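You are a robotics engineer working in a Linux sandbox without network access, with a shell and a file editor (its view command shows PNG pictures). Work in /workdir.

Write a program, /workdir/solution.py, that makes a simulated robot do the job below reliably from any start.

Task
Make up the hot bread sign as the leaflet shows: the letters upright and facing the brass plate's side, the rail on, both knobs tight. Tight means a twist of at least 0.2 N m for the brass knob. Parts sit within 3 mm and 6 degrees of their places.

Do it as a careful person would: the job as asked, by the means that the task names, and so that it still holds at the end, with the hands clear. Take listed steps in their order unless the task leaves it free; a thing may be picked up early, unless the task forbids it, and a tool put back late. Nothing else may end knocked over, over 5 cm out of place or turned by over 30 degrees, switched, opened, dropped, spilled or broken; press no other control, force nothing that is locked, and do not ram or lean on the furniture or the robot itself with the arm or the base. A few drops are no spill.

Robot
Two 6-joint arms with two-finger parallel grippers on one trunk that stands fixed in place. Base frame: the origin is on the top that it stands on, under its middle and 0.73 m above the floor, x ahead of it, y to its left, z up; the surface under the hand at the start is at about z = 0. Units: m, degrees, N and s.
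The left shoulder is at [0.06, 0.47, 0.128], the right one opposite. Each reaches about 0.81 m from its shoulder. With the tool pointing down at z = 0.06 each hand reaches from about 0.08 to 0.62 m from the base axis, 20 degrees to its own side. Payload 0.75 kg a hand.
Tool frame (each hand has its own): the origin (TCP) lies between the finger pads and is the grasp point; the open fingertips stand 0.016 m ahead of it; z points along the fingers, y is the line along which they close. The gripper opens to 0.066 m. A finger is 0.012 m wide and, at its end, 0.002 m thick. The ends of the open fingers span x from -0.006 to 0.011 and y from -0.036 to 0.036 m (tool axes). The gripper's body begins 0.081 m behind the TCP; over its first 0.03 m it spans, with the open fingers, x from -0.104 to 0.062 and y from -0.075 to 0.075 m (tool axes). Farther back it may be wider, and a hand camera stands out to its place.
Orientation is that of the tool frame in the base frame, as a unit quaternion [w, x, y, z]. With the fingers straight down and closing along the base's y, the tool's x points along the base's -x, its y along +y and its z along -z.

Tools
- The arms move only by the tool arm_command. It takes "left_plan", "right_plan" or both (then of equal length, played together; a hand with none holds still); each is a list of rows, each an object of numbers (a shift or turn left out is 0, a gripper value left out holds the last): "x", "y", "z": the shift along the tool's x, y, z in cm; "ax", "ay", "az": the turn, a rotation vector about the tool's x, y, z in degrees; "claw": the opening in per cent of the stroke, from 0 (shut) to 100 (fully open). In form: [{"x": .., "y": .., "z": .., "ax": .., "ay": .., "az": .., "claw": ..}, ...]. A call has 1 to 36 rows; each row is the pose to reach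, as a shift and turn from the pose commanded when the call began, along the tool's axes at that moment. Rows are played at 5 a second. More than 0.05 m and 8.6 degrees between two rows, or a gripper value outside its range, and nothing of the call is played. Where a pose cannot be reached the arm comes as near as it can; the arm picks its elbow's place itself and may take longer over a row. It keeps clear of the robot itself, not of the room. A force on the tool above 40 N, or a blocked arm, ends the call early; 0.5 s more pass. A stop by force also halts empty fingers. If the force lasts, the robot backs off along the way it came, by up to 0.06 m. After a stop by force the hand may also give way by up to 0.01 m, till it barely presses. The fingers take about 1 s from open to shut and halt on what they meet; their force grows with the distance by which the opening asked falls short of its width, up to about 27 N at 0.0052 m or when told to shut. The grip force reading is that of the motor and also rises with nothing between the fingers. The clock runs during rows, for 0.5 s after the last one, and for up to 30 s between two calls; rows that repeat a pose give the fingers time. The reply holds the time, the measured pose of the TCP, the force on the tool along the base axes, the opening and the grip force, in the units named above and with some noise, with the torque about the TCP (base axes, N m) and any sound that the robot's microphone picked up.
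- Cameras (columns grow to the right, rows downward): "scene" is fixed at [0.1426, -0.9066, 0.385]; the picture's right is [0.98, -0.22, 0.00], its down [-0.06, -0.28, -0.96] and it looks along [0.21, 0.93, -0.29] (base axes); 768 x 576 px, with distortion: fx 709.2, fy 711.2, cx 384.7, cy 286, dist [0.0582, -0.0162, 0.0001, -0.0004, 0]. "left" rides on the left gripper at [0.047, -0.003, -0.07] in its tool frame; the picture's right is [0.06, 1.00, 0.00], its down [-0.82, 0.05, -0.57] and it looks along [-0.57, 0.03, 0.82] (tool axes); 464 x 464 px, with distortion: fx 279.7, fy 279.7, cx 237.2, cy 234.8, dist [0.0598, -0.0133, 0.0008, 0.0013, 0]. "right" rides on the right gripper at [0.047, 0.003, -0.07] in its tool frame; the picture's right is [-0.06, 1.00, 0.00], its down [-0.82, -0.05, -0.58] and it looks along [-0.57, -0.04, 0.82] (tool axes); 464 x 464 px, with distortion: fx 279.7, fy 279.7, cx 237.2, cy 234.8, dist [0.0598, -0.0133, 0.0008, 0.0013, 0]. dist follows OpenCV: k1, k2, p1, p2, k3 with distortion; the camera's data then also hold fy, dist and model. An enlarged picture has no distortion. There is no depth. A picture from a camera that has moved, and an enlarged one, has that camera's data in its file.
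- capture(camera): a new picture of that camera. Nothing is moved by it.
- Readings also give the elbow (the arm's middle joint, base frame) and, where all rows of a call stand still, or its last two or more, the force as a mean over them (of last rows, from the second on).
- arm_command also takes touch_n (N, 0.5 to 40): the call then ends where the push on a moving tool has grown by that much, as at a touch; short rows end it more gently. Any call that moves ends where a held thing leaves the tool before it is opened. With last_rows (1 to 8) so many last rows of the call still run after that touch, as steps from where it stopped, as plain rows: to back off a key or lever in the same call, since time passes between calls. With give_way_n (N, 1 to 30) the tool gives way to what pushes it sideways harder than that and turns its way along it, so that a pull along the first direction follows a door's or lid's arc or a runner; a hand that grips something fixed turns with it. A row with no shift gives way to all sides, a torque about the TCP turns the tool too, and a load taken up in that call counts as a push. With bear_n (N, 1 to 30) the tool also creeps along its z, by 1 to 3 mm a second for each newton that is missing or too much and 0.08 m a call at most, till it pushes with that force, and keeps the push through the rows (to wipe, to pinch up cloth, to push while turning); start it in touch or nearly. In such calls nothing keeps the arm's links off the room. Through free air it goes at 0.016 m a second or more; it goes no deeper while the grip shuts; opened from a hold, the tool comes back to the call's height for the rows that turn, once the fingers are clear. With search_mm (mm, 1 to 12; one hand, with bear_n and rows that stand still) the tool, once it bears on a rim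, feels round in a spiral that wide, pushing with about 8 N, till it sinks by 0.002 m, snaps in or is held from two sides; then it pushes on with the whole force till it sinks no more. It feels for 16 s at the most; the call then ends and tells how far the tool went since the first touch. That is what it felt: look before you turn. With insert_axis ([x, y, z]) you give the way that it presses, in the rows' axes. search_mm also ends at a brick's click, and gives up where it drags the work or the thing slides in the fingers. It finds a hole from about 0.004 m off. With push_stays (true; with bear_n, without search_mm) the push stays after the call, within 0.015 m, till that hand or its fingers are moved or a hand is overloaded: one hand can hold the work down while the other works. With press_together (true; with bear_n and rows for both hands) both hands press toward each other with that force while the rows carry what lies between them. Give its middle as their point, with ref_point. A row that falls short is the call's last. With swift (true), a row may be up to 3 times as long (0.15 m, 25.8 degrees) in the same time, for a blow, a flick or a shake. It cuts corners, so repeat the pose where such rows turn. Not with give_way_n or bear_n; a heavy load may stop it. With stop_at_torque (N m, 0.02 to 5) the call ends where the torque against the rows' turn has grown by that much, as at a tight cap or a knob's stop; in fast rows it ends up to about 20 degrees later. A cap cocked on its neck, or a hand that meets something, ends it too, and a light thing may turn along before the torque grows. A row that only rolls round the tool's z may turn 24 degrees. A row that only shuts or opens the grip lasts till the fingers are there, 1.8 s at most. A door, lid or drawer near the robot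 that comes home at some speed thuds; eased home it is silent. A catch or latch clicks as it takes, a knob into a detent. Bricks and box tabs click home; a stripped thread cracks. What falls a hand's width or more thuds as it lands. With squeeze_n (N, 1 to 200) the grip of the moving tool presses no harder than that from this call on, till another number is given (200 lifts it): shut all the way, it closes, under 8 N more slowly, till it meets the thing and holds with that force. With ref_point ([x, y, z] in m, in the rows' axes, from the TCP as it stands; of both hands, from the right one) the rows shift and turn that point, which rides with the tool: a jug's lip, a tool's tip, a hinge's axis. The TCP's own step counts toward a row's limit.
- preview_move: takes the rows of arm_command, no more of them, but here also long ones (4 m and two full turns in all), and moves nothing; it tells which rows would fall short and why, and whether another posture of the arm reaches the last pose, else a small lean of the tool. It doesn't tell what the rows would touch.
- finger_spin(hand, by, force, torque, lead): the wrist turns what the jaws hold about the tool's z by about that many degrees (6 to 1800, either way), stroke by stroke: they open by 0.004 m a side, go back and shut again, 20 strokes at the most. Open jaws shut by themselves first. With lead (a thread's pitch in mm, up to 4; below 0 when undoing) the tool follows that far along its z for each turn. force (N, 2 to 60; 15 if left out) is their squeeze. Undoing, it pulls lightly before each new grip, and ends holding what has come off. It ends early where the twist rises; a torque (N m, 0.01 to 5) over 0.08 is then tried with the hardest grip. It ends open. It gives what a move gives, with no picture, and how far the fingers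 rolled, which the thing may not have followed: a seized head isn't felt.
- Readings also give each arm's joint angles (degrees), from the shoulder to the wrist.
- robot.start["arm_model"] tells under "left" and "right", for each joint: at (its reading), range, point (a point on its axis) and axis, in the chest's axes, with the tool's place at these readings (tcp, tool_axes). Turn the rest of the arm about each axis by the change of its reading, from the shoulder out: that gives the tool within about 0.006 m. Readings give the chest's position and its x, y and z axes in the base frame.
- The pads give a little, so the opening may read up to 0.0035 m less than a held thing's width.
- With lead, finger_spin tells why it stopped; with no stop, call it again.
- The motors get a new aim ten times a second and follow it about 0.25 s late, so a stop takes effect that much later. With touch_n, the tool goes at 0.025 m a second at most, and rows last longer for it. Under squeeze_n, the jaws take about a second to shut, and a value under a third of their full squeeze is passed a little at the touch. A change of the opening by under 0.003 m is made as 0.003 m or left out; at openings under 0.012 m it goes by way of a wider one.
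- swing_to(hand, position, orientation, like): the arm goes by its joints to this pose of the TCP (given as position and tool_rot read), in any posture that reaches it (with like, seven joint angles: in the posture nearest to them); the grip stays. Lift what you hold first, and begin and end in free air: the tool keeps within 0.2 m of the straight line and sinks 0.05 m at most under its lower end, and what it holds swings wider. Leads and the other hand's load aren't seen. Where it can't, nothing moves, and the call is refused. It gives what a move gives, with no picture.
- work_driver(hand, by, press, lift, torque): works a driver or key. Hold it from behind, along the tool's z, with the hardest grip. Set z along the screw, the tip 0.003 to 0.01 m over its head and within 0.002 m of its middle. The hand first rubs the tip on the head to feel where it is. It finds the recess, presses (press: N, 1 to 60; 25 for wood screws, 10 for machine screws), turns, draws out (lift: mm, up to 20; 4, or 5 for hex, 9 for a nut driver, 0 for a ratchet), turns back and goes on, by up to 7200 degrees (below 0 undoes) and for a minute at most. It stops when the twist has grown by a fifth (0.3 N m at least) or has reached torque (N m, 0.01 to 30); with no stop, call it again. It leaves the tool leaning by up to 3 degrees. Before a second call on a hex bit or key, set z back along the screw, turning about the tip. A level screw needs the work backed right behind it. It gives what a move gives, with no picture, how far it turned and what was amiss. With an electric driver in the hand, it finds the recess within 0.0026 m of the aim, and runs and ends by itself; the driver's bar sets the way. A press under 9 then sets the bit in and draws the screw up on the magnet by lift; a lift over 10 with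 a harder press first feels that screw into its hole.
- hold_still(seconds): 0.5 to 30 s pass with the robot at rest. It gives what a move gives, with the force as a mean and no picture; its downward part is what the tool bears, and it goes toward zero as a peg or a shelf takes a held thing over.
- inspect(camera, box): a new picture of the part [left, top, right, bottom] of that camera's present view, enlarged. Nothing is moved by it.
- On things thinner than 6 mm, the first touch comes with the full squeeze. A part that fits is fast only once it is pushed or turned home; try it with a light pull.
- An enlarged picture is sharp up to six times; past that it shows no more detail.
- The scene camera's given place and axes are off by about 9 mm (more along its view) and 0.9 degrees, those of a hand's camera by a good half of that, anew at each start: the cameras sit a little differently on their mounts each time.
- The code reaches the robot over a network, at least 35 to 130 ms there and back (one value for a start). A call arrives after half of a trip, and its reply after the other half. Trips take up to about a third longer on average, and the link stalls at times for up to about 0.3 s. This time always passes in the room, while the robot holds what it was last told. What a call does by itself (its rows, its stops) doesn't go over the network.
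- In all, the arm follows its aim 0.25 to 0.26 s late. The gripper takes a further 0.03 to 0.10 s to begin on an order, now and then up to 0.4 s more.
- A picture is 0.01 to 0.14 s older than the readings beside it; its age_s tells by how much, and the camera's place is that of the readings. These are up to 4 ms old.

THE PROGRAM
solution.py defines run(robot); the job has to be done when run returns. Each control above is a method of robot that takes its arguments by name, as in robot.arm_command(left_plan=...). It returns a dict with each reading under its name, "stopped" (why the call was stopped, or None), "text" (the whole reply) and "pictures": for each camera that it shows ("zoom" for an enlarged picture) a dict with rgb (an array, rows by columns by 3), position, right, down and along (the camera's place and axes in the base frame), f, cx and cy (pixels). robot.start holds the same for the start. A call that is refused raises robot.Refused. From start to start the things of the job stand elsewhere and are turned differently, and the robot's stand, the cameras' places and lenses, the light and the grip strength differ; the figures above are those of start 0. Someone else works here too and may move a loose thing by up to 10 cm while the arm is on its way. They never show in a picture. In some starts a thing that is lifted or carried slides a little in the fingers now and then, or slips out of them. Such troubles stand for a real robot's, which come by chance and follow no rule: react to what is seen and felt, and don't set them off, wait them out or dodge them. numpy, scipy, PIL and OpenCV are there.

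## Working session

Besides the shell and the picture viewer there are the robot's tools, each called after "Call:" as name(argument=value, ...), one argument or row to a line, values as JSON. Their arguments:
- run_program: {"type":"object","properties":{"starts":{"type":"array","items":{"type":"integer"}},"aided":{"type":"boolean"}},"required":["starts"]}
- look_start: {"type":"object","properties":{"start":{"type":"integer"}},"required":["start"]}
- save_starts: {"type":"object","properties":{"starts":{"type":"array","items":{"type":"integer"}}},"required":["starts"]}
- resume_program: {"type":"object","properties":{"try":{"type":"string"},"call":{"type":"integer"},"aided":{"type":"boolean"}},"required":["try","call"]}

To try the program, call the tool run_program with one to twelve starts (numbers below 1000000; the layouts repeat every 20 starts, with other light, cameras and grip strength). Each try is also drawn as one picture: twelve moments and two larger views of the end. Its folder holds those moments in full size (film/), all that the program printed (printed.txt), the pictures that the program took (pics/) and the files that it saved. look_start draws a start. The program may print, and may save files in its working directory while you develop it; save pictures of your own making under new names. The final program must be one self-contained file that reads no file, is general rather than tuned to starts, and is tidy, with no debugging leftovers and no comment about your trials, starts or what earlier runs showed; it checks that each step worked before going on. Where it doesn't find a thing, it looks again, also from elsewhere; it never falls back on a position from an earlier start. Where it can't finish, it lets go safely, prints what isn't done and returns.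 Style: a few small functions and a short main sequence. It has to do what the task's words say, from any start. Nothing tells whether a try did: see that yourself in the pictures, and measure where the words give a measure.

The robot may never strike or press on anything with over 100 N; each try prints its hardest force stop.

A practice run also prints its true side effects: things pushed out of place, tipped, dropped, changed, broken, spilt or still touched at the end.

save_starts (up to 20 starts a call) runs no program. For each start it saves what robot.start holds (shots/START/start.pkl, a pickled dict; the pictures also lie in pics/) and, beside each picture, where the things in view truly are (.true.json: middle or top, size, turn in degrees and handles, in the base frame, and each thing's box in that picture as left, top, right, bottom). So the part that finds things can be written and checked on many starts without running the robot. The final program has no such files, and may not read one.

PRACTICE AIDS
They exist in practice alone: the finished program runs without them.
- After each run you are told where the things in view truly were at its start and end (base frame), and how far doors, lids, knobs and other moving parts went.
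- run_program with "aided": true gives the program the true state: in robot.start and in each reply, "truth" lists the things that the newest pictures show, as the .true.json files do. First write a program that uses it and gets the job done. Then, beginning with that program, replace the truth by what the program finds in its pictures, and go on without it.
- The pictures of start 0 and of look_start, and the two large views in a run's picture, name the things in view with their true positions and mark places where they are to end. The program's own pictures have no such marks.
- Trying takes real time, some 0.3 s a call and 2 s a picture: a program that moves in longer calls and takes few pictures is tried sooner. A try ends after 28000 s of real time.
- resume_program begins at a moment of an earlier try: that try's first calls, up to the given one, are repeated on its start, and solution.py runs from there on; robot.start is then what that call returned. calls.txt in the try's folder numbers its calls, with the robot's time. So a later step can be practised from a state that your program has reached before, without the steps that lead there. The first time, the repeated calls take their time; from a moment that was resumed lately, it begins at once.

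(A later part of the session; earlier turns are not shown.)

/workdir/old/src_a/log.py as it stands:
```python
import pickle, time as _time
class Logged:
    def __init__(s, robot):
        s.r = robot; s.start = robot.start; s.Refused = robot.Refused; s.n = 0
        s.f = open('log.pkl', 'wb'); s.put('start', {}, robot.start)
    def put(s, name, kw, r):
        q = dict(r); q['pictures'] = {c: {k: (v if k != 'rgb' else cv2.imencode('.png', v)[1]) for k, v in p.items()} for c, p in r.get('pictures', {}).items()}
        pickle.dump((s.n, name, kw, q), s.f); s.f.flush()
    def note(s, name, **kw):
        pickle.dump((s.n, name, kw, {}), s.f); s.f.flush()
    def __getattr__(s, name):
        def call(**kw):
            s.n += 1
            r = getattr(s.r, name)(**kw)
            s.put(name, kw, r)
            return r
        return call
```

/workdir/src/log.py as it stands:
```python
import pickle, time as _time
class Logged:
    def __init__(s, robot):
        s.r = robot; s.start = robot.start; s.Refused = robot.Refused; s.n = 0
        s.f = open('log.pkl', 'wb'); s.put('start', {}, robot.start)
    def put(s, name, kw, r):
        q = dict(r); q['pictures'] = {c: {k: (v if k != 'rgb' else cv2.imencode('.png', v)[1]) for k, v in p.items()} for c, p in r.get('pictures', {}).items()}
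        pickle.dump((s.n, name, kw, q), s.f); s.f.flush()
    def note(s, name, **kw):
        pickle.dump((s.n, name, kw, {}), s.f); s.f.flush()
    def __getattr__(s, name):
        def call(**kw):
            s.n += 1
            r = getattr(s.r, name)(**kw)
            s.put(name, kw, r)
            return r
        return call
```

```bash
cd /workdir && wc -l src/*.py && cat build.sh && cat src/p7_job.py
```

```text
   112 src/dev.py
     1 src/e0.py
    37 src/e1.py
    16 src/e10.py
    18 src/e11.py
     8 src/e12.py
    17 src/e13.py
    25 src/e14.py
    39 src/e2.py
    48 src/e3.py
    20 src/e4.py
     7 src/e5.py
    46 src/e6.py
    36 src/e7.py
    17 src/e8.py
    16 src/e9.py
    76 src/kin.py
    17 src/log.py
    15 src/mv0.py
   201 src/p1_math.py
   261 src/p2_shapes.py
   197 src/p3_arm.py
   209 src/p4_world.py
   169 src/p5_plan.py
   173 src/p6_find.py
   319 src/p7_job.py
    40 src/seed.py
   109 src/vis0.py
  2249 total
#!/bin/bash
# build.sh [experiment]  -> dev solution.py ; build.sh final -> clean
cd /workdir
if [ "$1" = final ]; then cat src/p[0-9]_*.py > solution.py
else cat src/p[0-9]_*.py src/log.py ${1:+src/$1.py} src/dev.py > solution.py; fi
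python3 -c "import solution"


# ---------------------------------------------------------------- handling parts

GENTLY = dict(push=(0, 0, 0))


def watch(world, arm, thing):
    """Measures where a thing is now, and makes sure that it has not been moved."""
    before, view = apply(thing.pose(), thing.shape.points), world.look(arm)
    if not world.sees(view, thing) or norm(apply(thing.pose(), thing.shape.points) - before, axis=1).max() > 0.008:
        raise Trouble(f"the {thing.name} is no longer where it was")


def gripping(arm):
    return abs(arm.width - span(arm.load, inv(arm.grip.value))) < 0.004


def check_grip(arms):
    if not all(map(gripping, arms)):
        raise Trouble(f"the fingers do not hold the {arms[0].load.name}")


def reach(world, part, hold):
    """Brings the open fingers round a part, looking at it on the way."""
    rig, landmark = world.rig, part.holder if isinstance(part.holder, Rack) else part
    arms = [arm for arm in rig.arms if arm.side in hold]
    park(rig, but=[*arms, part.holder])
    for arm in arms:
        grip = hold[arm.side]
        arm.grip = Unknown(inv(grip))
        fly(rig, arm, part.pose() @ grip @ shift(z=-90) @ inv(grip), opening=opening_for(part, grip))
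        watch(world, arm, landmark)
    rig.back(arms, 35, part.pose())
    for arm in arms:
        watch(world, arm, landmark)
    rig.settle(arms, part.pose(), (1, 1, 1.5))
    return arms


def shut(world, arms, part):
    """Shuts the fingers on a part, which centres it between them."""
    world.rig.stay(arms, opening=0)
    T = part.pose()
    world.belief.fix(part.place)
    for arm in arms:
        off = (inv(arm.pose()) @ T @ inv(arm.grip.value))[:3, 3]
        arm.load, arm.grip = part, Unknown(pose(off * (1, 0, 1)) @ arm.grip.value)
        part.holder, part.place = arm, arm.grip
        world.doubt(part, spread((1, 0.6, 1), (1, 1.5, 0.7)))
    check_grip(arms)


def let_go(world, arms):
    world.rig.stay(arms, opening=opening_for(arms[0].load, inv(arms[0].grip.value)))
    for arm in arms:
        world.belief.fix(arm.grip)
        arm.load = None


def take(world, part, hold):
    """Grips a part, lifts it clear and measures how it sits in the fingers."""
    part.failed_holds.append(hold)
    arms = reach(world, part, hold)
    shut(world, arms, part)
    world.rig.lift(arms, shift(z=25), 5, **GENTLY)
    world.rig.lift(arms, shift(z=-25) @ part.lift)
    check_grip(arms)
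    part.failed_holds.pop()
    for arm in arms:
        world.sees(world.look(arm), part)
    return arms


def carry(rig, arms, T):
    if len(arms) == 1:
        fly(rig, arms[0], T)
    rig.move(arms, T)
    check_grip(arms)


def set_down(world, arms, T):
    rig, part = world.rig, arms[0].load
    carry(rig, arms, part.lift @ T)
    for above in (part.lift, shift(z=15)):
        rig.settle(arms, above @ T, 4)
        for arm in arms:
            view = world.look(arm)
            world.sees(view, world.base)
            world.sees(view, part)
    rig.settle(arms, shift(z=4) @ T, 1.5)
    rig.move(arms, shift(z=-2) @ T, 1.5, **GENTLY)
    let_go(world, arms)
    world.put(part, None, T, spread((2, 2, 0.2), (0.1, 0.1, 2)))
    rig.back(arms, 40)


def put_aside(world, arms):
    """Stands the part on a free spot; the rail may also go on its rest."""
    part, hold = arms[0].load, {arm.side: inv(arm.grip.value) for arm in arms}
    obstacles = world.poses(but=part)
    spots = free_spots(part, obstacles)
    if part is world.rail and world.rest.known():
        spots += [(0, world.rest.pose() @ shift(z=REST_TOP) @ turn(z=yaw)) for yaw in (0, 180)]
    spot = cheapest(spots, lambda spot: effort(part, hold, spot[1], obstacles)
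                    + min(effort(part, next_hold, spot[1], obstacles) for next_hold in part.seating_holds))
    if spot is None:
        raise Trouble(f"there is no room to put the {part.name} down")
    set_down(world, arms, spot[1])


def drag(world, part, hold, T):
    arms = reach(world, part, hold)
    shut(world, arms, part)
    world.rig.move(arms, shift(z=1) @ T, 6, **GENTLY)
    let_go(world, arms)
    world.put(part, None, T, PUSHED)
    world.rig.back(arms, 60)
    world.sees(world.look(arms[0]), part)


def turn_upright(world, part, first, second, T):
    """One hand lifts a part that lies on its side or back. The other takes it over by its top and puts it down."""
    rig, lying = world.rig, part.pose()
    giver = take(world, part, first)
    carry(rig, giver, rolled(T, lying))
    rig.move(giver, T)
    taker = reach(world, part, second)
    shut(world, taker, part)
    let_go(world, giver)
    rig.back(giver, 90)
    park(rig, but=taker)
    rig.move(taker, rolled(T, np.eye(4)))
    put_aside(world, taker)


# ---------------------------------------------------------------- making up the sign

NUDGES = [(0, 0), (0, 0), (-1, 0), (1, 0), (0, 1), (0, -1), (-1, -1), (1, 1), (-1, 1), (1, -1), (-2, 0), (2, 0)]
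JOLTED, WORKED_LOOSE = spread((0.5, 0.5, 0), (0, 0, 0.2)), spread((0.3, 0.2, 0.5), (0.7, 1, 0.3))
SEATED = spread((0.3, 0.3, 0.7), 0.3)


def insert(world, arms, seat):
    """Lowers the part into its seat in the base. Where it lands on the rim, it is lifted and aimed anew."""
    rig, base, part = world.rig, world.base, arms[0].load

    def mouth(x, y, z):
        return base.pose() @ shift(x, y, z + part.depth) @ seat

    def sunk():
        return min(-arm.miss(mouth(0, 0, 0))[2] for arm in arms)

    def take_aim():
        check_grip(arms)
        world.doubt(base, JOLTED)
        for arm in arms:
            view = world.look(arm)
            world.sees(view, base)
            if part is not world.rail:  # whose edges do not show against the base
                world.doubt(part, WORKED_LOOSE)
                world.sees(view, part)

    carry(rig, arms, mouth(0, 0, 55))
    world.doubt(base, JOLTED)
    for arm in arms:
        watch(world, arm, base)
    take_aim()
    for nudge in NUDGES:
        rig.settle(arms, mouth(*nudge, 6), (1, 1, 2), tries=2)
        take_aim()
        rig.settle(arms, mouth(*nudge, 2), (part.aim, part.aim, 1.5))
        rig.move(arms, mouth(*nudge, -5.5), 1.5, **GENTLY)
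        if sunk() > 3.5:
            rig.move(arms, mouth(*nudge, -part.depth - 2), 2.5, **GENTLY)
            if sunk() > part.depth - 2.5:
                return check_grip(arms)
        rig.lift(arms, shift(z=sunk() + 6), 4, **GENTLY)
    raise Trouble(f"the {part.name} does not go in")


def bring(world, part, hold, goal, stops):
    """Takes a part to a stop on the table, or into the base, where it is then checked."""
    seat = inv(world.base.pose()) @ goal
    arms = take(world, part, hold)
    if stops:
        set_down(world, arms, goal)
        return
    insert(world, arms, seat)
    let_go(world, arms)
    world.put(part, world.base, seat, SEATED)
    world.doubt(world.base, JOLTED)
    world.rig.back(arms, 40)
    for arm in arms:
        watch(world, arm, part)


def install(world, part, seats):
    """Brings a part into one of its seats, after freeing it, righting it and gripping it anew as need be."""
    for _ in range(6):
        if part.holder is world.base:
            return world.belief.fix(part.place)
        locate(world, [world.base, part.root()])
        if plan := meeting(world, part):
            turn_upright(world, part, *plan)
        elif plan := route(world, part, [world.base.pose() @ seat for seat in seats]):
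            bring(world, part, *plan)
        elif plan := slide(world, part):
            drag(world, part, *plan)
        else:
            break
    raise Trouble(f"the {part.name} cannot be gripped where it lies")


def stroke(rig, arm):
    """Turns the knob as far as the wrist goes, pressing on it. Tells whether the twist shows it to be tight."""
    twists = [0] * 4
    rig.stay([arm], opening=0)
    rig.stay([arm], push=(0, 0, -7))
    while arm.q[5] < rad(140) and (min(twists[-4:]) < 0.1 or np.mean(twists[-4:]) < 0.26):
        rig.roll(arm, 6 if twists[-1] > 0.13 else 22)
        twists.append(arm.torque)
    return arm.q[5] < rad(140)


def tighten(world, knob):
    """Screws a knob down its post, gripping it anew for each stroke."""
    rig, base, post = world.rig, world.base, knob.place.value[:2, 3]
    hold = route(world, knob, [knob.pose()])[0]
    world.doubt(knob, SEATED)
    [arm] = reach(world, knob, hold)
    for _ in range(12):
        rig.roll(arm, -158 - deg(arm.q[5]))
        place = inv(base.pose()) @ arm.tip()
        world.put(knob, base, pose((*post, knob.place.value[2, 3])) @ turn(z=heading(place)), SEATED)
        world.doubt(base, JOLTED)
        watch(world, arm, knob)
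        rig.settle([arm], knob.pose(), (0.6, 0.6, 1.2), tries=4)
        height = arm.tip()[2, 3]
        tight = stroke(rig, arm)
        knob.place.value = shift(z=np.clip((arm.tip()[2, 3] - height) / MM, -0.85, 0)) @ knob.place.value
        rig.stay([arm], opening=opening_for(knob, hold[arm.side]))
        if tight and knob.place.value[2, 3] < (RAIL_TOP + 2.5) * MM:
            return rig.back([arm], 40)
    raise Trouble("the knob does not come tight")


def draw_back(world):
    """Gets the hands away from whatever they touch. A part that is no longer between the fingers is lost."""
    rig = world.rig
    for arm in rig.arms:
        part = arm.load
        if part and not gripping(arm):
            let_go(world, [arm])
            if not any(other.load is part for other in rig.arms):
                world.lose(part)
        elif not part:
            rig.stay([arm], opening=min(arm.width + 0.01, STROKE))
    rig.back(rig.arms, 50)


def review(world, thing):
    """Looks whether a thing is where it is thought to be. A long one may seem so when it is not, and is sought anew."""
    holding = [arm for arm in world.rig.arms if arm.load is thing]
    if holding:
        put_aside(world, holding)
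    elif thing.known():
        views = (gaze(world, thing.centre(), range(yaw, yaw + 120, 30), height=300) for yaw in (-60, 60, 180))
        if thing.holder is None and thing.shape.size[0] > 0.1 or not any(v and world.sees(v, thing) for v in views):
            world.lose(thing)
    locate(world, [thing.root()])


def persist(world, step, *arguments):
    """Does a step. After a failure it frees the hands, looks at the things anew and tries again."""
    parts = arguments[:1]
    for attempt in range(8):
        try:
            if attempt:
                draw_back(world)
                for thing in dict.fromkeys([*set(parts) & {world.rail}, world.base, *(p.root() for p in parts), *parts]):
                    review(world, thing)
            return step(world, *arguments)
        except Trouble as trouble:
            print("Setback:", trouble)
    raise Trouble("too many setbacks")


def survey(world):
    """Finds the things on the table and reads the letters."""
    locate(world, [world.base])
    for arm in world.rig.arms:
        calibrate(world, arm)
    find(world, [world.leaflet, world.rail, world.rest, *world.racks, *world.knobs])
    locate(world, [world.rail, *world.racks, *world.knobs])
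    for rack in world.racks:
        read_rack(world, rack)
    if Counter(WORD) - Counter(tile.letter for tile in world.tiles):
        for rack in world.racks:
            world.lose(rack)
        raise Trouble("some letters were not found")


def run(robot):
    world = World(robot)
    try:
        persist(world, survey)
        for letter, x in zip(WORD, SLOT_X):
            seat = shift(x, 0, SLOT_FLOOR)
            tiles = [tile for tile in world.tiles if tile.letter == letter and tile.holder is not world.base]
            persist(world, install, min(tiles, key=lambda tile: norm(tile.centre() - (world.base.pose() @ seat)[:3, 3])), [seat])
        persist(world, install, world.rail, [shift(z=POST_SHOULDER + 0.5) @ turn(z=yaw) for yaw in (0, 180)])
        posts = sorted((-POST_X, POST_X), key=lambda x: (world.base.pose() @ shift(x))[1, 3])
        for knob, x in zip(sorted(world.knobs, key=lambda knob: knob.centre()[1]), posts):
            persist(world, install, knob, [shift(x, 0, POST_TIP - knob.depth) @ turn(z=yaw) for yaw in ANY_YAW])
            persist(world, tighten, knob)
        park(world.rig)
    except Trouble as trouble:
        print("Not done:", trouble)
```

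```bash
cd /workdir && cat src/p5_plan.py src/p3_arm.py
```

```text
# ---------------------------------------------------------------- planning

LIMITS = rad([(-115, -85, -88, -150, -95, -165), (115, 66, 80, 150, 120, 165)])
CARRY_HEIGHT = 0.195


def excess(value, easy, most):
    """A cost that is nil up to the easy value, one at the most that will do and endless beyond."""
    part = np.maximum((value - easy) / (most - easy), 0)
    return np.where(part > 1, np.inf, part**2)


def span(part, grip):
    """The part's width between the fingers."""
    return round(float(part.shape.size[np.abs(grip[:3, 1]).argmax()]), 3)


def opening_for(part, grip):
    return min(span(part, grip) + 0.018, 0.038)


def clearance(shape, T, obstacles):
    gaps = [0.05]
    for other, place in obstacles.items():
        D = inv(place) @ T
        if norm(apply(D, shape.middle) - other.shape.middle) < (norm(shape.size) + norm(other.shape.size)) / 2:
            gaps += [other.shape.gaps(apply(D, shape.points)).min(), shape.gaps(apply(inv(D), other.shape.points)).min()]
    return min(gaps)


def strain(side, T, obstacles, opening=STROKE, lift=np.eye(4)):
    """How awkward a tool pose is; endless where it is out of reach or too near something."""
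    cost = excess(max(norm(wrist(side, T)), norm(wrist(side, lift @ T))), 0.51, 0.572)
    cost += excess(apply(T, PALM)[:, 2].min(), 0.03, 0.008) + 6 * (1 + T[2, 2])
    if cost < np.inf:
        cost += excess(inverse(side, T), 0.6 * LIMITS, LIMITS).sum()
    if cost < np.inf:
        cost += excess(clearance(hand_shape(opening), T, obstacles), 0.02, 0.0015)
    return float(cost)


def effort(part, hold, T, obstacles):
    """The strain of holding a part at T."""
    return sum(strain(side, T @ grip, obstacles, opening_for(part, grip), part.lift) for side, grip in hold.items())


def picking_effort(world, part, hold, obstacles):
    """The effort of a hold where the part lies. Holds that have failed, or that leave the fingers little play, count more."""
    cost = effort(part, hold, part.pose(), obstacles) + sum(hold is failed for failed in part.failed_holds)
    cost += 3 * any(span(part, grip) > 0.03 for grip in hold.values())
    for arm in world.rig.arms:
        near = cost < np.inf and arm.side in hold and norm(part.centre() - shoulder(arm.side)) < 0.26
        if near and not world.rig.clears_body(arm, part.pose() @ hold[arm.side]):
            return np.inf
    return cost


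def free_spots(part, obstacles):
    """Poses on the table between the arms where the part may be put down, each with a cost."""
    spots = []
    places = np.array(list(product(range(90, 440, 15), range(-150, 151, 15), [0]))) * MM
    far = np.max([norm(places - shoulder(side), axis=1) for side in SIDE], axis=0)
    for yaw, rest in product(range(0, 360, 30), part.rests[:1]):
        T = turn(z=yaw) @ rest
        points = places[:, None] + apply(T, part.shape.points[::3])
        room = np.min([other.shape.gaps(apply(inv(P), points)).min(1) for other, P in obstacles.items()], axis=0)
        costs = excess(room, 0.04, 0.008) + 2 * far
        for _ in range(6):
            k = costs.argmin()
            spots.append((costs[k], pose(places[k]) @ T))
            costs[norm(places - places[k], axis=1) < 0.04] = np.inf
    return spots


def cheapest(options, extra):
    """Of options that begin with a cost, the best one once extra(option) is added to that; None if none will do."""
    best, least = None, np.inf
    for option in sorted(options, key=lambda option: option[0]):
        cost = option[0] + extra(option) if option[0] < least else np.inf
        if cost < least:
            best, least = (cost, *option[1:]), cost
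    return best


def ways_to(part, holds, goals, obstacles):
    """For each hold that gets the part to one of the goals: the cost, the hold and the best goal."""
    found = [(hold, cheapest(goals, lambda goal: effort(part, hold, goal[1], obstacles))) for hold in holds]
    return [(goal[0], hold, goal[1]) for hold, goal in found if goal]


def route(world, part, seats):
    """How to hold the part and where to take it next: to one of the seats, or else to a stop on the way there."""
    obstacles = world.poses(but=part)
    ways = ways_to(part, part.seating_holds, [(0, T) for T in seats], obstacles)
    for stops in range(3):
        way = cheapest(ways, lambda way: picking_effort(world, part, way[1], obstacles))
        if way:
            return way[1], way[2], stops
        onward = [(cost, T, cheapest(ways, lambda way: effort(part, way[1], T, obstacles)))
                  for cost, T in free_spots(part, obstacles) if cost < np.inf]
        ways = ways_to(part, part.holds, [(cost + way[0], T) for cost, T, way in onward if way], obstacles)
    return None


def meeting(world, part):
    """How one hand picks up a part that is not upright, how the other takes it over, and where."""
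    obstacles, options = world.poses(but=part), []
    places = [shift(x, 0, 230) @ turn(z=yaw) @ turn(x=roll)
              for x, yaw, roll in product((250, 290), (0, 180), (-90, -45, 45, 90))]
    for (first, second), (giver, taker) in product(part.handovers, permutations(SIDE)):
        cost = picking_effort(world, part, {giver: first}, obstacles)
        options += [(cost, {giver: first}, {taker: second}, T) for T in places]
    best = cheapest(options, lambda option: effort(part, option[1] | option[2], option[3], obstacles))
    return best and best[1:]


def slide(world, part):
    """How to hold a part that is hemmed in, and where to slide it along the table so that it can be lifted."""
    obstacles, start, goals = world.poses(but=part), part.pose(), []
    least = min(clearance(part.shape, start, obstacles), 0.008) - 0.002
    holds = part.holds + holds_of(first for first, _ in part.handovers)
    for along, across in product(range(-180, 181, 60), (-60, -15, 0, 15, 60)):
        T = pose(apply(turn(z=heading(start)), (along * MM, across * MM, 0))) @ start
        gaps = [clearance(part.shape, between(start, T, k / 6), obstacles) for k in range(1, 7)]
        if min(gaps) > least and part.centre()[2] < 0.02:
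            goals.append((min(effort(part, hold, T, obstacles) for hold in holds) - 20 * np.mean(gaps), T))
    ways = ways_to(part, part.dragging_holds, goals, obstacles)
    best = cheapest(ways, lambda way: picking_effort(world, part, way[1], obstacles))
    return best and best[1:]


# ---------------------------------------------------------------- getting about

def raised(arm, T):
    """The tip pose T, lifted as far as it takes to pass over everything and drawn in to stay within reach."""
    tool = T @ inv(arm.grip.value)
    tool[2, 3] = max(tool[2, 3], CARRY_HEIGHT)
    return forward(arm.side, inverse(arm.side, tool, 0.57)) @ arm.grip.value


def fly(rig, arm, T, **options):
    if arm.way(raised(arm, arm.tip())) > 0.02:
        rig.move([arm], raised(arm, arm.tip()), step=25)
    rig.sweep(arm, raised(arm, T), **options)


def park(rig, but=()):
    for arm in rig.arms:
        T = downward(260, 490 * SIDE[arm.side], 300, 0) @ arm.grip.value
        if arm not in but and arm.way(T) > 0.05:
            fly(rig, arm, T)


def gaze(world, point, yaws, arms=None, height=400, slants=range(6, 60, 10), off_axis=16, cost=lambda eye: 0):
    """Takes a picture of a point, looking toward one of the yaws at one of the slants; None if no hand can."""
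    obstacles, options = {thing: T for thing, T in world.poses().items() if not isinstance(thing.holder, Arm)}, []
    for arm, yaw, slant in product(arms or world.rig.arms, yaws, slants):
        eye = pose((*point[:2], height * MM)) @ turn(z=yaw) @ shift(x=(point[2] / MM - height) * np.tan(rad(slant)))
        T = eye @ downward(0, 0, 0, 0, slant - off_axis) @ shift(-47, 0, 70)
        options.append((cost(eye[:3, 3]) + arm.way(T @ arm.grip.value), arm, T))
    best = cheapest(options, lambda option: strain(option[1].side, option[2], obstacles))
    if best is None:
        return None
    _, arm, T = best
    park(world.rig, but=[arm])
    fly(world.rig, arm, T @ arm.grip.value, opening=None if arm.load else STROKE)
    return world.look(arm)


# ---------------------------------------------------------------- arms

STROKE = 0.066
STIFFNESS = np.array([43, 265, 227, 78, 37, 10.4])
PLAY = spread(1, 0.25)


class Arm:
    """One arm: where its tool truly is, and which aims take it to a wanted pose."""

    def __init__(self, side, belief):
        self.side, self.belief = side, belief
        self.offset, self.flex = Unknown(np.zeros(6)), Unknown(np.zeros(6))
        self.stand, self.play, self.mount, self.grip = (Unknown(np.eye(4)) for _ in range(4))
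        belief.loosen(self.stand, carried(pose(shoulder(side)), spread(2, 0.3)))
        belief.loosen(self.offset, np.diag(rad([1.3, 1.0, 1.3, 2.5, 2.5, 3.5]) ** 2))
        belief.loosen(self.flex, np.diag(rad([0.01, 0.08, 0.2, 0.5, 0.5, 0.01]) ** 2))
        belief.loosen(self.play, PLAY)
        belief.loosen(self.mount, spread((3.5, 3.5, 7), 0.4))
        self.q = self.width = self.torque = self.aim = self.goal = self.lens = self.load = None
        self.knows_fingers = False
        self.drive, self.trim, self.push = np.zeros(6), np.zeros((2, 6)), np.zeros(3)

    def pose(self, q=None):
        q = self.q if q is None else q
        bent = q + self.offset.value + self.flex.value * gravity(q)
        return self.stand.value @ forward(self.side, bent) @ self.play.value

    def tip(self):
        """The pose of the part that the hand holds or is about to take; without one, that of the tool."""
        return self.pose() @ self.grip.value

    def joints(self, T):
        """The readings at which the tip truly has this pose."""
        tool = inv(self.stand.value) @ T @ inv(self.play.value @ self.grip.value)
        q = inverse(self.side, tool, STRETCH) - self.offset.value
        return q - self.flex.value * gravity(q)

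    def read(self, reply):
        w, x, y, z = reply[self.side + "_tool_rot"]
        q = inverse(self.side, pose(reply[self.side + "_position"], Rotation.from_quat([x, y, z, w]).as_matrix()))
        if self.q is not None:
            self.belief.fade(self.play, np.exp(-norm(q - self.q)), PLAY)
        self.q, self.width = q, reply[self.side + "_width"]
        self.torque = -forward(self.side, q)[:3, 2] @ reply[self.side + "_wrist_torque"]

    def lead(self, q):
        """How far the aim has to lie beyond q to make up for sag and for friction."""
        load = gravity(q)
        sag = rad([0, 0.17, 0.45, 0, 0, 0]) + rad([0, 0.195, 0, 0.5, 0.8, 0]) * load
        friction = rad([0.13, 0.58, 0.4, 0.14, 0.18, 0.22]) + rad([0, 0.1, 0, 0, 0, 0]) * np.abs(load)
        return friction * self.drive - sag + (self.trim * np.clip([self.drive, -self.drive], 0, 1)).sum(0)

    def aims(self, path, push=(0, 0, 0)):
        """Poses to command so that the joints follow this path while the fingertips come to push so hard (N)."""
        tips = [apply(forward(self.side, self.q + d), (0, 0, 0.04)) for d in np.eye(7, 6) * 1e-5]
        give = (np.array(tips[:6]) - tips[6]) / 1e-5 / STIFFNESS[:, None]
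        self.drive, self.goal, out = np.zeros(6), self.q, []
        for q, force in zip(path, np.linspace(self.push, push, len(path) + 1)[1:]):
            self.drive, self.goal, self.push = (self.drive + (q - self.goal) / rad(0.08)).clip(-1, 1), q, force
            out.append(forward(self.side, q + self.lead(q) + give @ force))
        return out

    def learn(self):
        """Corrects the lead by what the last move through free air fell short."""
        short = (self.goal - self.q).clip(-0.01, 0.01)
        self.trim += 0.5 * short * np.array([self.drive > 0.9, self.drive < -0.9])

    def way(self, T):
        """How far the tool has to go to bring the tip to T, with turns counted in."""
        D = inv(self.pose()) @ T @ inv(self.grip.value)
        return max(norm(D[:3, 3]), 0.2 * norm(rotvec(D)))

    def miss(self, T):
        """How many mm the part is off the pose T just beyond the fingertips, along the axes of T."""
        point = apply(inv(self.grip.value), (0, 0, 0.03))
        return (apply(inv(T) @ self.tip(), point) - point) / MM


def as_row(D):
    return dict(zip(("x", "y", "z", "ax", "ay", "az"), map(float, [*D[:3, 3] * 100, *deg(rotvec(D))])))


def row_length(D):
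    """A move as a multiple of the longest row allowed."""
    only_rolls = np.allclose(D[:3, 2:], np.eye(4)[:3, 2:], atol=1e-9)
    return max(norm(D[:3, 3]) / 0.049, norm(rotvec(D)) / rad(23 if only_rolls else 8.4))


def subdivided(steps):
    """Puts rows in between so that no hand's row is too long; each step holds one pose for each hand."""
    out = []
    for before, after in zip(steps, steps[1:]):
        count = int(max(row_length(inv(A) @ B) for A, B in zip(before, after))) + 1
        out += [[between(A, B, (k + 1) / count) for A, B in zip(before, after)] for k in range(count)]
    return out


class Rig:
    """Both arms and the calls that move them."""

    def __init__(self, robot, belief):
        self.robot = robot
        self.arms = [Arm(side, belief) for side in SIDE]
        self.call(lambda: robot.start)
        self.anchor(self.arms)

    def call(self, control, **arguments):
        try:
            reply = control(**arguments)
        except self.robot.Refused as refusal:
            raise Trouble(f"a call was refused: {refusal}") from None
        for arm in self.arms:
            arm.read(reply)
        return reply

    def anchor(self, arms):
        """Commands the present pose outright, since rows count from the commanded pose."""
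        for arm in arms:
            arm.aim = arm.aims([arm.q])[0]
            x, y, z, w = Rotation.from_matrix(arm.aim[:3, :3]).as_quat().tolist()
            a, s = deg(arm.q).tolist(), -SIDE[arm.side]
            self.call(self.robot.swing_to, hand=arm.side, position=arm.aim[:3, 3].tolist(), orientation=[w, x, y, z],
                      like=[s * a[0], a[1], 0, a[2] + 90, s * a[3], a[4], s * a[5]])

    def follow(self, paths, opening=None, push=None, **options):
        """Plays one joint path for each arm given. With push, even a nil one, the hands may be in touch."""
        count = max(map(len, paths.values()))
        aims = [[arm.aim] + arm.aims(path + path[-1:] * (count - len(path)), (0, 0, 0) if push is None else push)
                for arm, path in paths.items()]
        rows = subdivided(list(zip(*aims)))
        claw = {} if opening is None else {"claw": float(100 * opening / STROKE)}
        for k in range(0, len(rows), 36):
            for i, arm in enumerate(paths):
                options[arm.side + "_plan"] = [as_row(inv(arm.aim) @ row[i]) | claw for row in rows[k:k + 36]]
                arm.aim = rows[k:k + 36][-1][i]
            stopped = self.call(self.robot.arm_command, **options)["stopped"]
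            if stopped:
                break
        if stopped or any(np.abs(arm.goal - arm.q).max() > rad(6) for arm in paths):
            self.anchor(paths)
            raise Trouble(f"the arm fell short: {stopped}")
        for arm in paths if push is None else ():
            arm.learn()

    def glide(self, goals, step, **options):
        count = int(max(arm.way(T) for arm, T in goals.items()) / (step * MM)) + 1
        self.follow({arm: [arm.joints(between(arm.tip(), T, (k + 1) / count)) for k in range(count)]
                     for arm, T in goals.items()}, **options)

    def move(self, arms, T, step=20, **options):
        """Takes the tip of each arm straight to T, in rows of so many mm."""
        self.glide(dict.fromkeys(arms, T), step, **options)

    def lift(self, arms, by, step=20, **options):
        self.glide({arm: by @ arm.tip() for arm in arms}, step, **options)

    def back(self, arms, mm, T=None, **options):
        """Draws each hand back along its fingers, from where it is or from where its tip would be at T."""
        self.glide({arm: pose(-mm * MM * arm.pose()[:3, 2]) @ (arm.tip() if T is None else T) for arm in arms},
                   15, **options)

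    def sweep(self, arm, T, **options):
        """Takes the tip to T by turning every joint about evenly, without a dip on the way."""
        end = arm.joints(T)
        count = int(norm((end - arm.q) * (1.5, 1.3, 1, 1, 1, 1)) / rad(7)) + 2
        path = np.array([forward(arm.side, q) for q in np.linspace(arm.q, end, count)])
        path[:, 2, 3] = np.linspace(path[0, 2, 3], path[-1, 2, 3], count)
        self.follow({arm: [inverse(arm.side, P) for P in path[1:]]}, **options)

    def clears_body(self, arm, T):
        """Asks whether the tool may come down to T, with a little to spare, without meeting the robot itself."""
        T = between(pose(T[:3, 3]), pose(shoulder(arm.side)), 0.03) @ pose(r=T[:3, :3]) @ arm.grip.value
        path = [*np.linspace(arm.q, arm.joints(shift(z=150) @ T), 5), arm.joints(shift(z=-5) @ T)]
        rows = [as_row(inv(arm.aim) @ forward(arm.side, q)) for q in path]
        return "robot's body" not in self.robot.preview_move(**{arm.side + "_plan": rows})["text"]

    def settle(self, arms, T, within, tries=5):
        """Moves until each tip is within so many mm of T."""
        for _ in range(tries):
            off = [arm for arm in arms if norm(arm.miss(T) / within) > 1 or arm.way(T) > 0.005]
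            if off:
                self.move(off, T, step=8)

    def stay(self, arms, push=(0, 0, 0), **options):
        self.follow({arm: [arm.q] * 4 for arm in arms}, push=push, **options)

    def roll(self, arm, degrees):
        """Rolls the wrist alone."""
        rows = [{"az": float(a)} for a in np.linspace(0, degrees, int(abs(degrees) / 23.5) + 2)[1:]]
        arm.aim = arm.aim @ turn(z=degrees)
        stopped = self.call(self.robot.arm_command, **{arm.side + "_plan": rows})["stopped"]
        if stopped:
            self.anchor([arm])
            raise Trouble(f"the wrist was stopped: {stopped}")
```

```bash
cd /workdir && cat src/p4_world.py src/p6_find.py
```

```text
# ---------------------------------------------------------------- the things on the table

def holds_of(grips):
    """One-handed holds. A hold gives, for each hand, the tool's pose in the part's frame."""
    return [{side: grip} for grip in grips for side in SIDE]


def rail_grips(xs, rolls=(0, 90, 180, 270), ends=(0, 180)):
    """Grips from these sides of the rail, straight or tilted, with the lowest corner of the fingertips at x."""
    return [turn(z=end) @ shift(z=8) @ turn(x=roll) @ downward(x, 0, -5.5, 0, tilt) @ shift(-9, 0, -16)
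            for x, roll, end, tilt in product(xs, rolls, ends, (0, 30))]


class Thing:
    """Something on the table (no holder), in another thing or in a hand.

    It is sought as a patch (length, width and height above the table) of its tint (hue, the hue's spread,
    saturation). Its rests are the poses in which it may lie there, give or take its slack. Its flips look the
    same but for a mark on one face; marked() rates a picture of that face, above 1 where the mark is there.
    """
    name, shape, slack, flips = "robot", FIXTURES, spread((30, 30, 0.2), (0.05, 0.05, 10)), ()
    least_share, oriented = 0.65, True

    def __init__(self):
        self.holder, self.place, self.last_seen, self.failed_holds = None, Unknown(None), [], []

    def pose(self):
        return self.holder.pose() @ self.place.value if self.holder else self.place.value

    def centre(self):
        return apply(self.pose(), self.shape.middle)

    def root(self):
        return self.holder if isinstance(self.holder, Thing) else self

    def known(self):
        return self.root().place.value is not None


class Base(Thing):
    name, shape, tint, patch = "base", BASE, (30, 12, 0.32), (424, 80, 22)
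    rests = flips = [turn(), turn(z=180)]
    face, face_size = shift(0, -38, 14.5), (170, 26)

    def marked(self, rgb):
        red, green, blue = np.log(rgb + 6).T
        yellow = 2 * green - red - blue
        return (np.median(yellow[70:-70, 14:-14]) - np.median(yellow[np.r_[:20, -20:0], 14:-14])) / 0.15


class Rack(Thing):
    name, shape, tint, patch = "letter rack", RACK, (54, 8, 0.39), (150, 122, 22)
    rests, least_share = RACK.lying(*(turn(z=yaw) for yaw in range(0, 360, 90))), 0.76


class Rest(Thing):
    name, shape, tint, patch = "rail rest", REST, (54, 8, 0.39), (260, 72, 6)
    rests = REST.lying(turn())


class Leaflet(Thing):
    name, shape, tint, patch = "leaflet", LEAFLET, (42, 20, 0.17), (290, 40, 141)
    rests, slack = [turn(z=yaw) @ shift(-50, -80) for yaw in (0, 180)], spread((30, 30, 2), (1, 1, 10))
    least_share = 0.52


class Part(Thing):
    """A thing that goes into the base, where it sinks by its depth once it is aimed within its aim (mm)."""
    lift, handovers, dragging_holds = shift(z=60), [], []


class Tile(Part):
    name, shape, tint, patch = "tile", TILE, (72, 22, 0.09), (58, 32, 8)
    rests = TILE.lying(turn())
    seating_holds = holds_of(downward(0, 0, 50, yaw, tilt) @ shift(x=-3) for yaw in (0, 180) for tilt in (0, 12, 22))
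    holds = seating_holds + holds_of(downward(0, 0, z, yaw + flip, tilt) @ shift(x=-3) for flip in (0, 180)
                                     for z, yaw, tilt in ((48, 0, -22), (58, 90, 0)))
    depth, aim = BASE_TOP - SLOT_FLOOR, 0.45
    face, face_size, letter = shift(0, -4, 32), (32, 44), None


class Rail(Part):
    name, shape, tint, patch = "rail", RAIL, (34, 12, 0.36), (416, 28, 20)
    rests = RAIL.lying(turn(), turn(x=90)) + [shift(z=REST_TOP)]
    seating_holds = [{side: turn(z=yaw + 90 * SIDE[side]) @ downward(-x, 0, 18.5, 0) for side, x in zip(SIDE, xs)}
                     for yaw in (90, 270) for xs in product((152, 176, 194), repeat=2)]
    holds = seating_holds + holds_of(rail_grips([-4], [0]))
    dragging_holds = holds_of(rail_grips([-190, -140, 140, 190]))
    handovers = [(grip, turn(z=end) @ downward(18, 0, 18.5, yaw)) for end, yaw in product((0, 180), repeat=2)
                 for grip in rail_grips([-24], (90, 180, 270), [end])]
    depth, aim, lift = POST_TIP - POST_SHOULDER, 0.6, shift(-40, 0, 120)
    flips, face, face_size = [turn(), shift(z=16) @ turn(x=180)], turn(x=90), (100, 30)

    def marked(self, rgb):
        profile = np.log(rgb + 6).mean((1, 2))
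        return np.abs(profile[4:] + profile[:-4] - 2 * profile[2:-2])[13:-13].max() / 0.25


class Knob(Part):
    name, shape, tint, patch = "knob", KNOB, (74, 7, 0.6), (24, 24, 14)
    rests = KNOB.lying(turn())
    seating_holds = holds_of(downward(0, 0, 21, yaw) for yaw in range(0, 360, 30))
    holds = holds_of(downward(0, 0, 14, yaw, tilt) @ shift(z=-7)
                     for yaw in range(0, 360, 30) for tilt in (0, 25, -25))
    depth, aim = 5.5, 0.6


PUSHED, SLIPPED = spread((8, 8, 0), (0, 0, 3)), spread((3, 0.7, 5), (2, 9, 2))


class World:
    """What is known about the things, and the looking that keeps it true."""

    def __init__(self, robot):
        self.belief = Belief()
        self.rig = Rig(robot, self.belief)
        self.base, self.rail, self.rest, self.leaflet = Base(), Rail(), Rest(), Leaflet()
        self.racks, self.knobs, self.tiles = [Rack(), Rack()], [Knob(), Knob()], [Tile() for _ in range(12)]
        self.things = [Thing(), self.base, self.rail, self.rest, self.leaflet, *self.racks, *self.knobs, *self.tiles]
        self.put(self.things[0], None, np.eye(4))
        for tile, (rack, seat) in zip(self.tiles, product(self.racks, RACK_SEATS)):
            self.put(tile, rack, shift(*seat))

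    def poses(self, but=None):
        return {thing: thing.pose() for thing in self.things if thing.known() and thing is not but}

    def put(self, thing, holder, place, cov=None):
        """Notes a thing's place; without cov it counts as exact."""
        self.belief.fix(thing.place)
        thing.holder, thing.place = holder, Unknown(place)
        if cov is not None:
            self.doubt(thing, cov)

    def lose(self, thing):
        thing.last_seen = [thing.centre() * (1, 1, 0)]
        self.put(thing, None, None)

    def doubt(self, thing, cov):
        """Allows for a move along the holder's axes; in a hand, turns are about the grasp point."""
        place = thing.place.value
        frame = inv(place) if isinstance(thing.holder, Arm) else pose(thing.shape.middle, place[:3, :3].T)
        self.belief.loosen(thing.place, carried(frame, cov))

    def look(self, arm, box=None):
        """A new picture, or an enlarged part of one; its camera() gives the best guess of where it was taken."""
        if box:
            view = View(self.rig.robot.inspect(camera=arm.side, box=box)["pictures"]["zoom"])
        else:
            view = View(self.rig.robot.capture(camera=arm.side)["pictures"][arm.side])
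        if arm.lens is None:
            arm.lens = inv(forward(arm.side, arm.q)) @ view.reading
        q = arm.q = inverse(arm.side, view.reading @ inv(arm.lens))
        view.arm, view.camera = arm, lambda: arm.pose(q) @ arm.lens @ arm.mount.value
        if not arm.knows_fingers:
            fit, accept = self.measure(view, lambda: inv(arm.lens @ arm.mount.value), lambda T: finger_edges(arm.width))
            if fit.share > 0.7:
                accept()
                arm.knows_fingers = True
        if arm.load:
            arm.load.holder, arm.load.place = arm, arm.grip
        for hand in self.rig.arms:
            palm = [] if hand is arm else [np.multiply(corners, MM) for corners in PALM_PARTS]
            for corners in [finger_corners(hand.width, s) for s in (-1, 1)] + palm:
                view.blank(view.clear, inv(view.camera()) @ hand.pose(), corners)
        return view

    def outline(self, thing, T):
        """The edge samples that a camera sees of a thing and of what sits snugly in it, in the thing's frame."""
        eye, out = inv(T)[:3, 3], []
        frames = {other: inv(thing.pose()) @ P for other, P in self.poses().items()}
        for part in [thing] + [tile for tile in self.tiles if tile.holder is thing]:
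            E = part.shape.edges.copy()
            E[:, :15] = (E[:, :15].reshape(-1, 3) @ frames[part][:3, :3].T).reshape(-1, 15)
            E[:, POINT] += frames[part][:3, 3]
            a, b = (((eye - E[:, POINT]) * E[:, face]).sum(1) > 0 for face in (FACE_A, FACE_B))
            out.append(E[a != b])
        E = np.vstack(out)
        for other, frame in frames.items():
            E = E[~other.shape.hides(apply(inv(frame), E[:, POINT]), apply(inv(frame), eye))]
        return E

    def measure(self, view, model, outline, scatter=None):
        """Fits the pose that model() foretells. Gives the fit and a function that takes it into the belief."""
        J, prior = self.belief.slope(model), model()
        cov = J @ self.belief.cov @ J.T + 1e-12 * np.eye(6)
        scatter = cov if scatter is None else carried(prior, scatter)
        fit = view.search(outline, prior, cov, scatter)
        return fit, lambda: self.belief.correct(model, J, twist(fit.x) @ prior, fit.information)

    def fit(self, view, thing, scatter=None):
        return self.measure(view, lambda: inv(view.camera()) @ thing.pose(), lambda T: self.outline(thing, T), scatter)

    def sees(self, view, thing):
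        """Fits a thing in a fresh picture. Where it fits clearly better some way off, it has moved."""
        least = thing.least_share - 0.1
        fit, accept = self.fit(view, thing)
        if 0 < fit.share < 0.85 and thing.root() is thing:
            undo = self.belief.checkpoint()
            self.doubt(thing, SLIPPED if thing.holder else PUSHED)
            wide, accept_wide = self.fit(view, thing)
            if wide.share > max(fit.share, 0.7 if thing.holder else least) + 0.1 and evidence(wide) > evidence(fit):
                fit, accept = wide, accept_wide
            else:
                undo()
        if fit.share >= least:
            accept()
        return fit.share >= least


# ---------------------------------------------------------------- finding things

CELL = 4
TABLE = np.stack(np.meshgrid(np.arange(-100, 760, CELL), np.arange(-720, 720, CELL), 0, indexing="ij"), -1)[:, :, 0] * MM
LOOKOUTS = [(260, 60, 0), (260, 400, 0), (480, 380, 0), (480, 80, -15), (60, 230, -75), (330, 60, -90),
            (380, 520, -75), (450, 250, -75), (200, 330, 60), (150, 0, -30)]
ANY_YAW = range(0, 360, 30)


def patch_filter(length, width, yaw):
    """Weights that reward a patch of this size and fine its colour round about."""
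    reach = int(np.hypot(length, width) / 2 / CELL) + 6
    x, y = np.mgrid[-reach:reach + 1, -reach:reach + 1] * CELL
    c, s = np.cos(rad(yaw)), np.sin(rad(yaw))
    outside = np.maximum(np.abs(c * x + s * y) - length / 2, np.abs(c * y - s * x) - width / 2)
    inner, ring = outside < 0, (outside > 6) & (outside < 18)
    return (inner / inner.sum() - 0.7 * ring / ring.sum()).astype(np.float32)


def sightings(world, view, thing):
    """The few places where a picture most clearly shows a patch of the thing's size and tint."""
    (length, width, height), (hue, hue_spread, saturation) = thing.patch, thing.tint
    hues, saturations = view.tints()
    likeness = np.exp(-0.5 * ((hues - hue) / hue_spread) ** 2 - 2 * np.log(saturations / saturation) ** 2)
    into_camera = inv(view.camera())
    for other, T in world.poses().items():
        if isinstance(other, (type(thing), Leaflet, Base)):
            view.blank(likeness, into_camera @ T, other.shape.points)
    pixels = view.project(into_camera @ shift(z=height), TABLE.reshape(-1, 3)).reshape(*TABLE.shape[:2], 2)
    top = cv2.remap((likeness - 0.15) * view.clear, pixels.astype(np.float32), None, cv2.INTER_LINEAR)
    yaws = np.linspace(0, 180, length // 7, endpoint=False)
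    scores = np.array([cv2.filter2D(top, -1, patch_filter(length, width, yaw), borderType=cv2.BORDER_CONSTANT)
                       for yaw in yaws])
    best, side = scores.max(0), length // CELL // 2 * 2 + 1
    peaks = np.argwhere((best > 0.2) & (best == cv2.dilate(best, np.ones((min(side, 21),) * 2))))
    return [pose(TABLE[i, j]) @ turn(z=yaws[scores[:, i, j].argmax()])
            for i, j in sorted(peaks, key=lambda peak: -best[tuple(peak)])[:3]]


def lay(world, thing, T, views):
    """Puts a thing near T and fits it in each of the pictures in turn."""
    world.put(thing, None, T, thing.slack)
    fits, scatter = [], spread((5, 5, 0.01), (0.01, 0.01, 4))
    for view in views:
        fit, accept = world.fit(view, thing, None if fits else scatter)
        accept()
        fits.append(fit)
    return fits


def recognise(world, thing, place, views):
    """Tries each way in which the thing may lie at a place. It is kept there if two pictures bear it out."""
    undo, others, trials = world.belief.checkpoint(), world.poses(), []
    for rest in thing.rests:
        fits = lay(world, thing, place @ rest, views)
        shares = [fit.share * (fit.count > 30) for fit in fits]
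        whole = max(v.shows(v.project(inv(v.camera()) @ thing.pose(), thing.shape.points)).mean() for v in views) > 0.7
        good = min(shares) > thing.least_share - 0.1 and (len(views) == 1 or whole and max(shares) > thing.least_share)
        trials.append((sum(map(evidence, fits)), good and clearance(thing.shape, thing.pose(), others) > -0.006, rest))
        undo()
        world.put(thing, None, None)
    _, good, rest = max(trials, key=lambda trial: trial[0])
    if good and len(views) > 1:
        lay(world, thing, place @ rest, views)
        thing.oriented = not thing.flips
    return good


def spot(world, view, thing):
    """Seeks a thing in a picture. It counts as found once a second picture, taken from elsewhere, agrees."""
    for place in sightings(world, view, thing):
        if recognise(world, thing, place, [view]):
            second = gaze(world, apply(place, (0, 0, thing.patch[2] * MM)), ANY_YAW,
                          cost=lambda eye: excess(norm(eye - view.camera()[:3, 3]), 0.18, 0.12))
            if second and (recognise(world, thing, place, [view, second]) or any(
                    recognise(world, thing, other, [second, view]) for other in sightings(world, second, thing))):
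                return


def find(world, things):
    """Looks over the table from one lookout after another until all of the things are found."""
    lookouts = [(point, ANY_YAW, None) for thing in things for point in thing.last_seen]
    for batch, arm in product((LOOKOUTS[:4], LOOKOUTS[4:]), world.rig.arms):
        s = SIDE[arm.side]
        lookouts += [((x * MM, s * y * MM, 0), [s * yaw + d for d in (-20, 0, 20)], [arm]) for x, y, yaw in batch]
    for lookout in lookouts:
        missing = [thing for thing in things if not thing.known()]
        view = gaze(world, *lookout) if missing else None
        for thing in missing if view else ():
            spot(world, view, thing)


def calibrate(world, arm):
    """Looks at the base from three sides, which shows up the errors of the arm's readings."""
    s = SIDE[arm.side]
    for offset, yaw, height in ((0.05, 0, 340), (0.1, -90, 280), (0.12, -165, 280)):
        view = gaze(world, world.base.centre() + (0, s * offset, 0), [s * yaw + d for d in (-15, 0, 15)], [arm], height)
        if view:
            world.sees(view, world.base)


def close_up(world, thing, face, width):
    """An enlarged picture of a face, which looks toward its -y; None if it cannot be seen."""
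    normal, middle = -face[:3, 1], apply(face, (0, -0.002, 0))

    def cost(eye):
        hidden = any(other.shape.hides(apply(inv(T), [middle]), apply(inv(T), eye)) for other, T in world.poses().items())
        return np.inf if hidden else 2 * excess(normal @ (eye - middle) / norm(eye - middle), 0.75, 0.35)

    yaws = [heading(face) + side + d for side in (90, 270) for d in (-40, -20, 0, 20, 40)]
    view = gaze(world, middle, yaws, height=280, slants=(30, 38, 46), off_axis=33, cost=cost)
    if view is None or not world.sees(view, thing):
        return None
    into_camera = inv(view.camera())
    half = 0.6 * width * MM * view.focal[0] / apply(into_camera, middle)[2]
    centre = view.project(into_camera, [middle])[0].clip(half, min(view.clear.shape) - half)
    return world.look(view.arm, [int(value) for value in (*centre - half, *centre + half)])


def squared_up(view, face, size):
    """A face as if seen from the front, at two pixels a mm."""
    z, x = np.mgrid[size[1]:-size[1]:-1, -size[0]:size[0]] * 0.5 * MM
    pixels = view.project(inv(view.camera()) @ face, np.c_[x.ravel(), np.zeros(x.size), z.ravel()])
    return view.colours(pixels.reshape(*x.shape, 2))


def orient(world, thing):
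    """Settles which way round a thing lies. Where no face in sight has the mark, a hidden one has."""
    ratings = []
    for flip in thing.flips:
        view = close_up(world, thing, thing.pose() @ flip @ thing.face, thing.face_size[0])
        ratings.append(thing.marked(squared_up(view, thing.pose() @ flip @ thing.face, thing.face_size)) if view else 1)
    if max(ratings) < 1:
        raise Trouble(f"cannot tell which way round the {thing.name} lies")
    world.put(thing, None, thing.pose() @ thing.flips[np.argmax(ratings)], spread((1, 1, 0.2), (0.05, 0.05, 0.3)))
    thing.oriented = True


def locate(world, things):
    """Finds those of the things whose places are not known, and which way round they lie."""
    find(world, things)
    for thing in things:
        if not thing.known():
            raise Trouble(f"the {thing.name} is nowhere to be seen")
        if not thing.oriented:
            orient(world, thing)


def letter_likeness(rgb, letter):
    """How well a picture of a tile's face agrees with a letter, up to 1."""
    ink = np.zeros((320, 224), np.uint8)
    cv2.polylines(ink, [np.reshape(line, (-1, 2)) * (8, -8) + (112, 188) for line in STROKES[letter]], False, 255, 34)
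    grey = cv2.GaussianBlur(rgb.mean(2), (0, 0), 0.8) + 1
    dark = 1 - grey / cv2.morphologyEx(grey, cv2.MORPH_CLOSE, np.ones((21, 21)))
    ink = cv2.resize(ink, None, fx=0.25, fy=0.25, interpolation=cv2.INTER_AREA)
    return cv2.matchTemplate(dark, ink.astype(np.float32), cv2.TM_CCOEFF_NORMED).max()


def read_letter(view, tile):
    rgb = squared_up(view, tile.pose() @ tile.face, tile.face_size)
    likeness, letter = max((letter_likeness(rgb, letter), letter) for letter in STROKES)
    return letter if likeness > 0.75 else None


def read_rack(world, rack):
    """Reads the tiles in a rack, from other sides too where one is unclear."""
    for aside in (0, 25, -25):
        unread = [tile for tile in world.tiles if tile.holder is rack and not tile.letter]
        view = close_up(world, rack, rack.pose() @ shift(z=52) @ turn(z=aside), 150) if unread else None
        for tile in unread if view else ():
            tile.letter = read_letter(view, tile)
```

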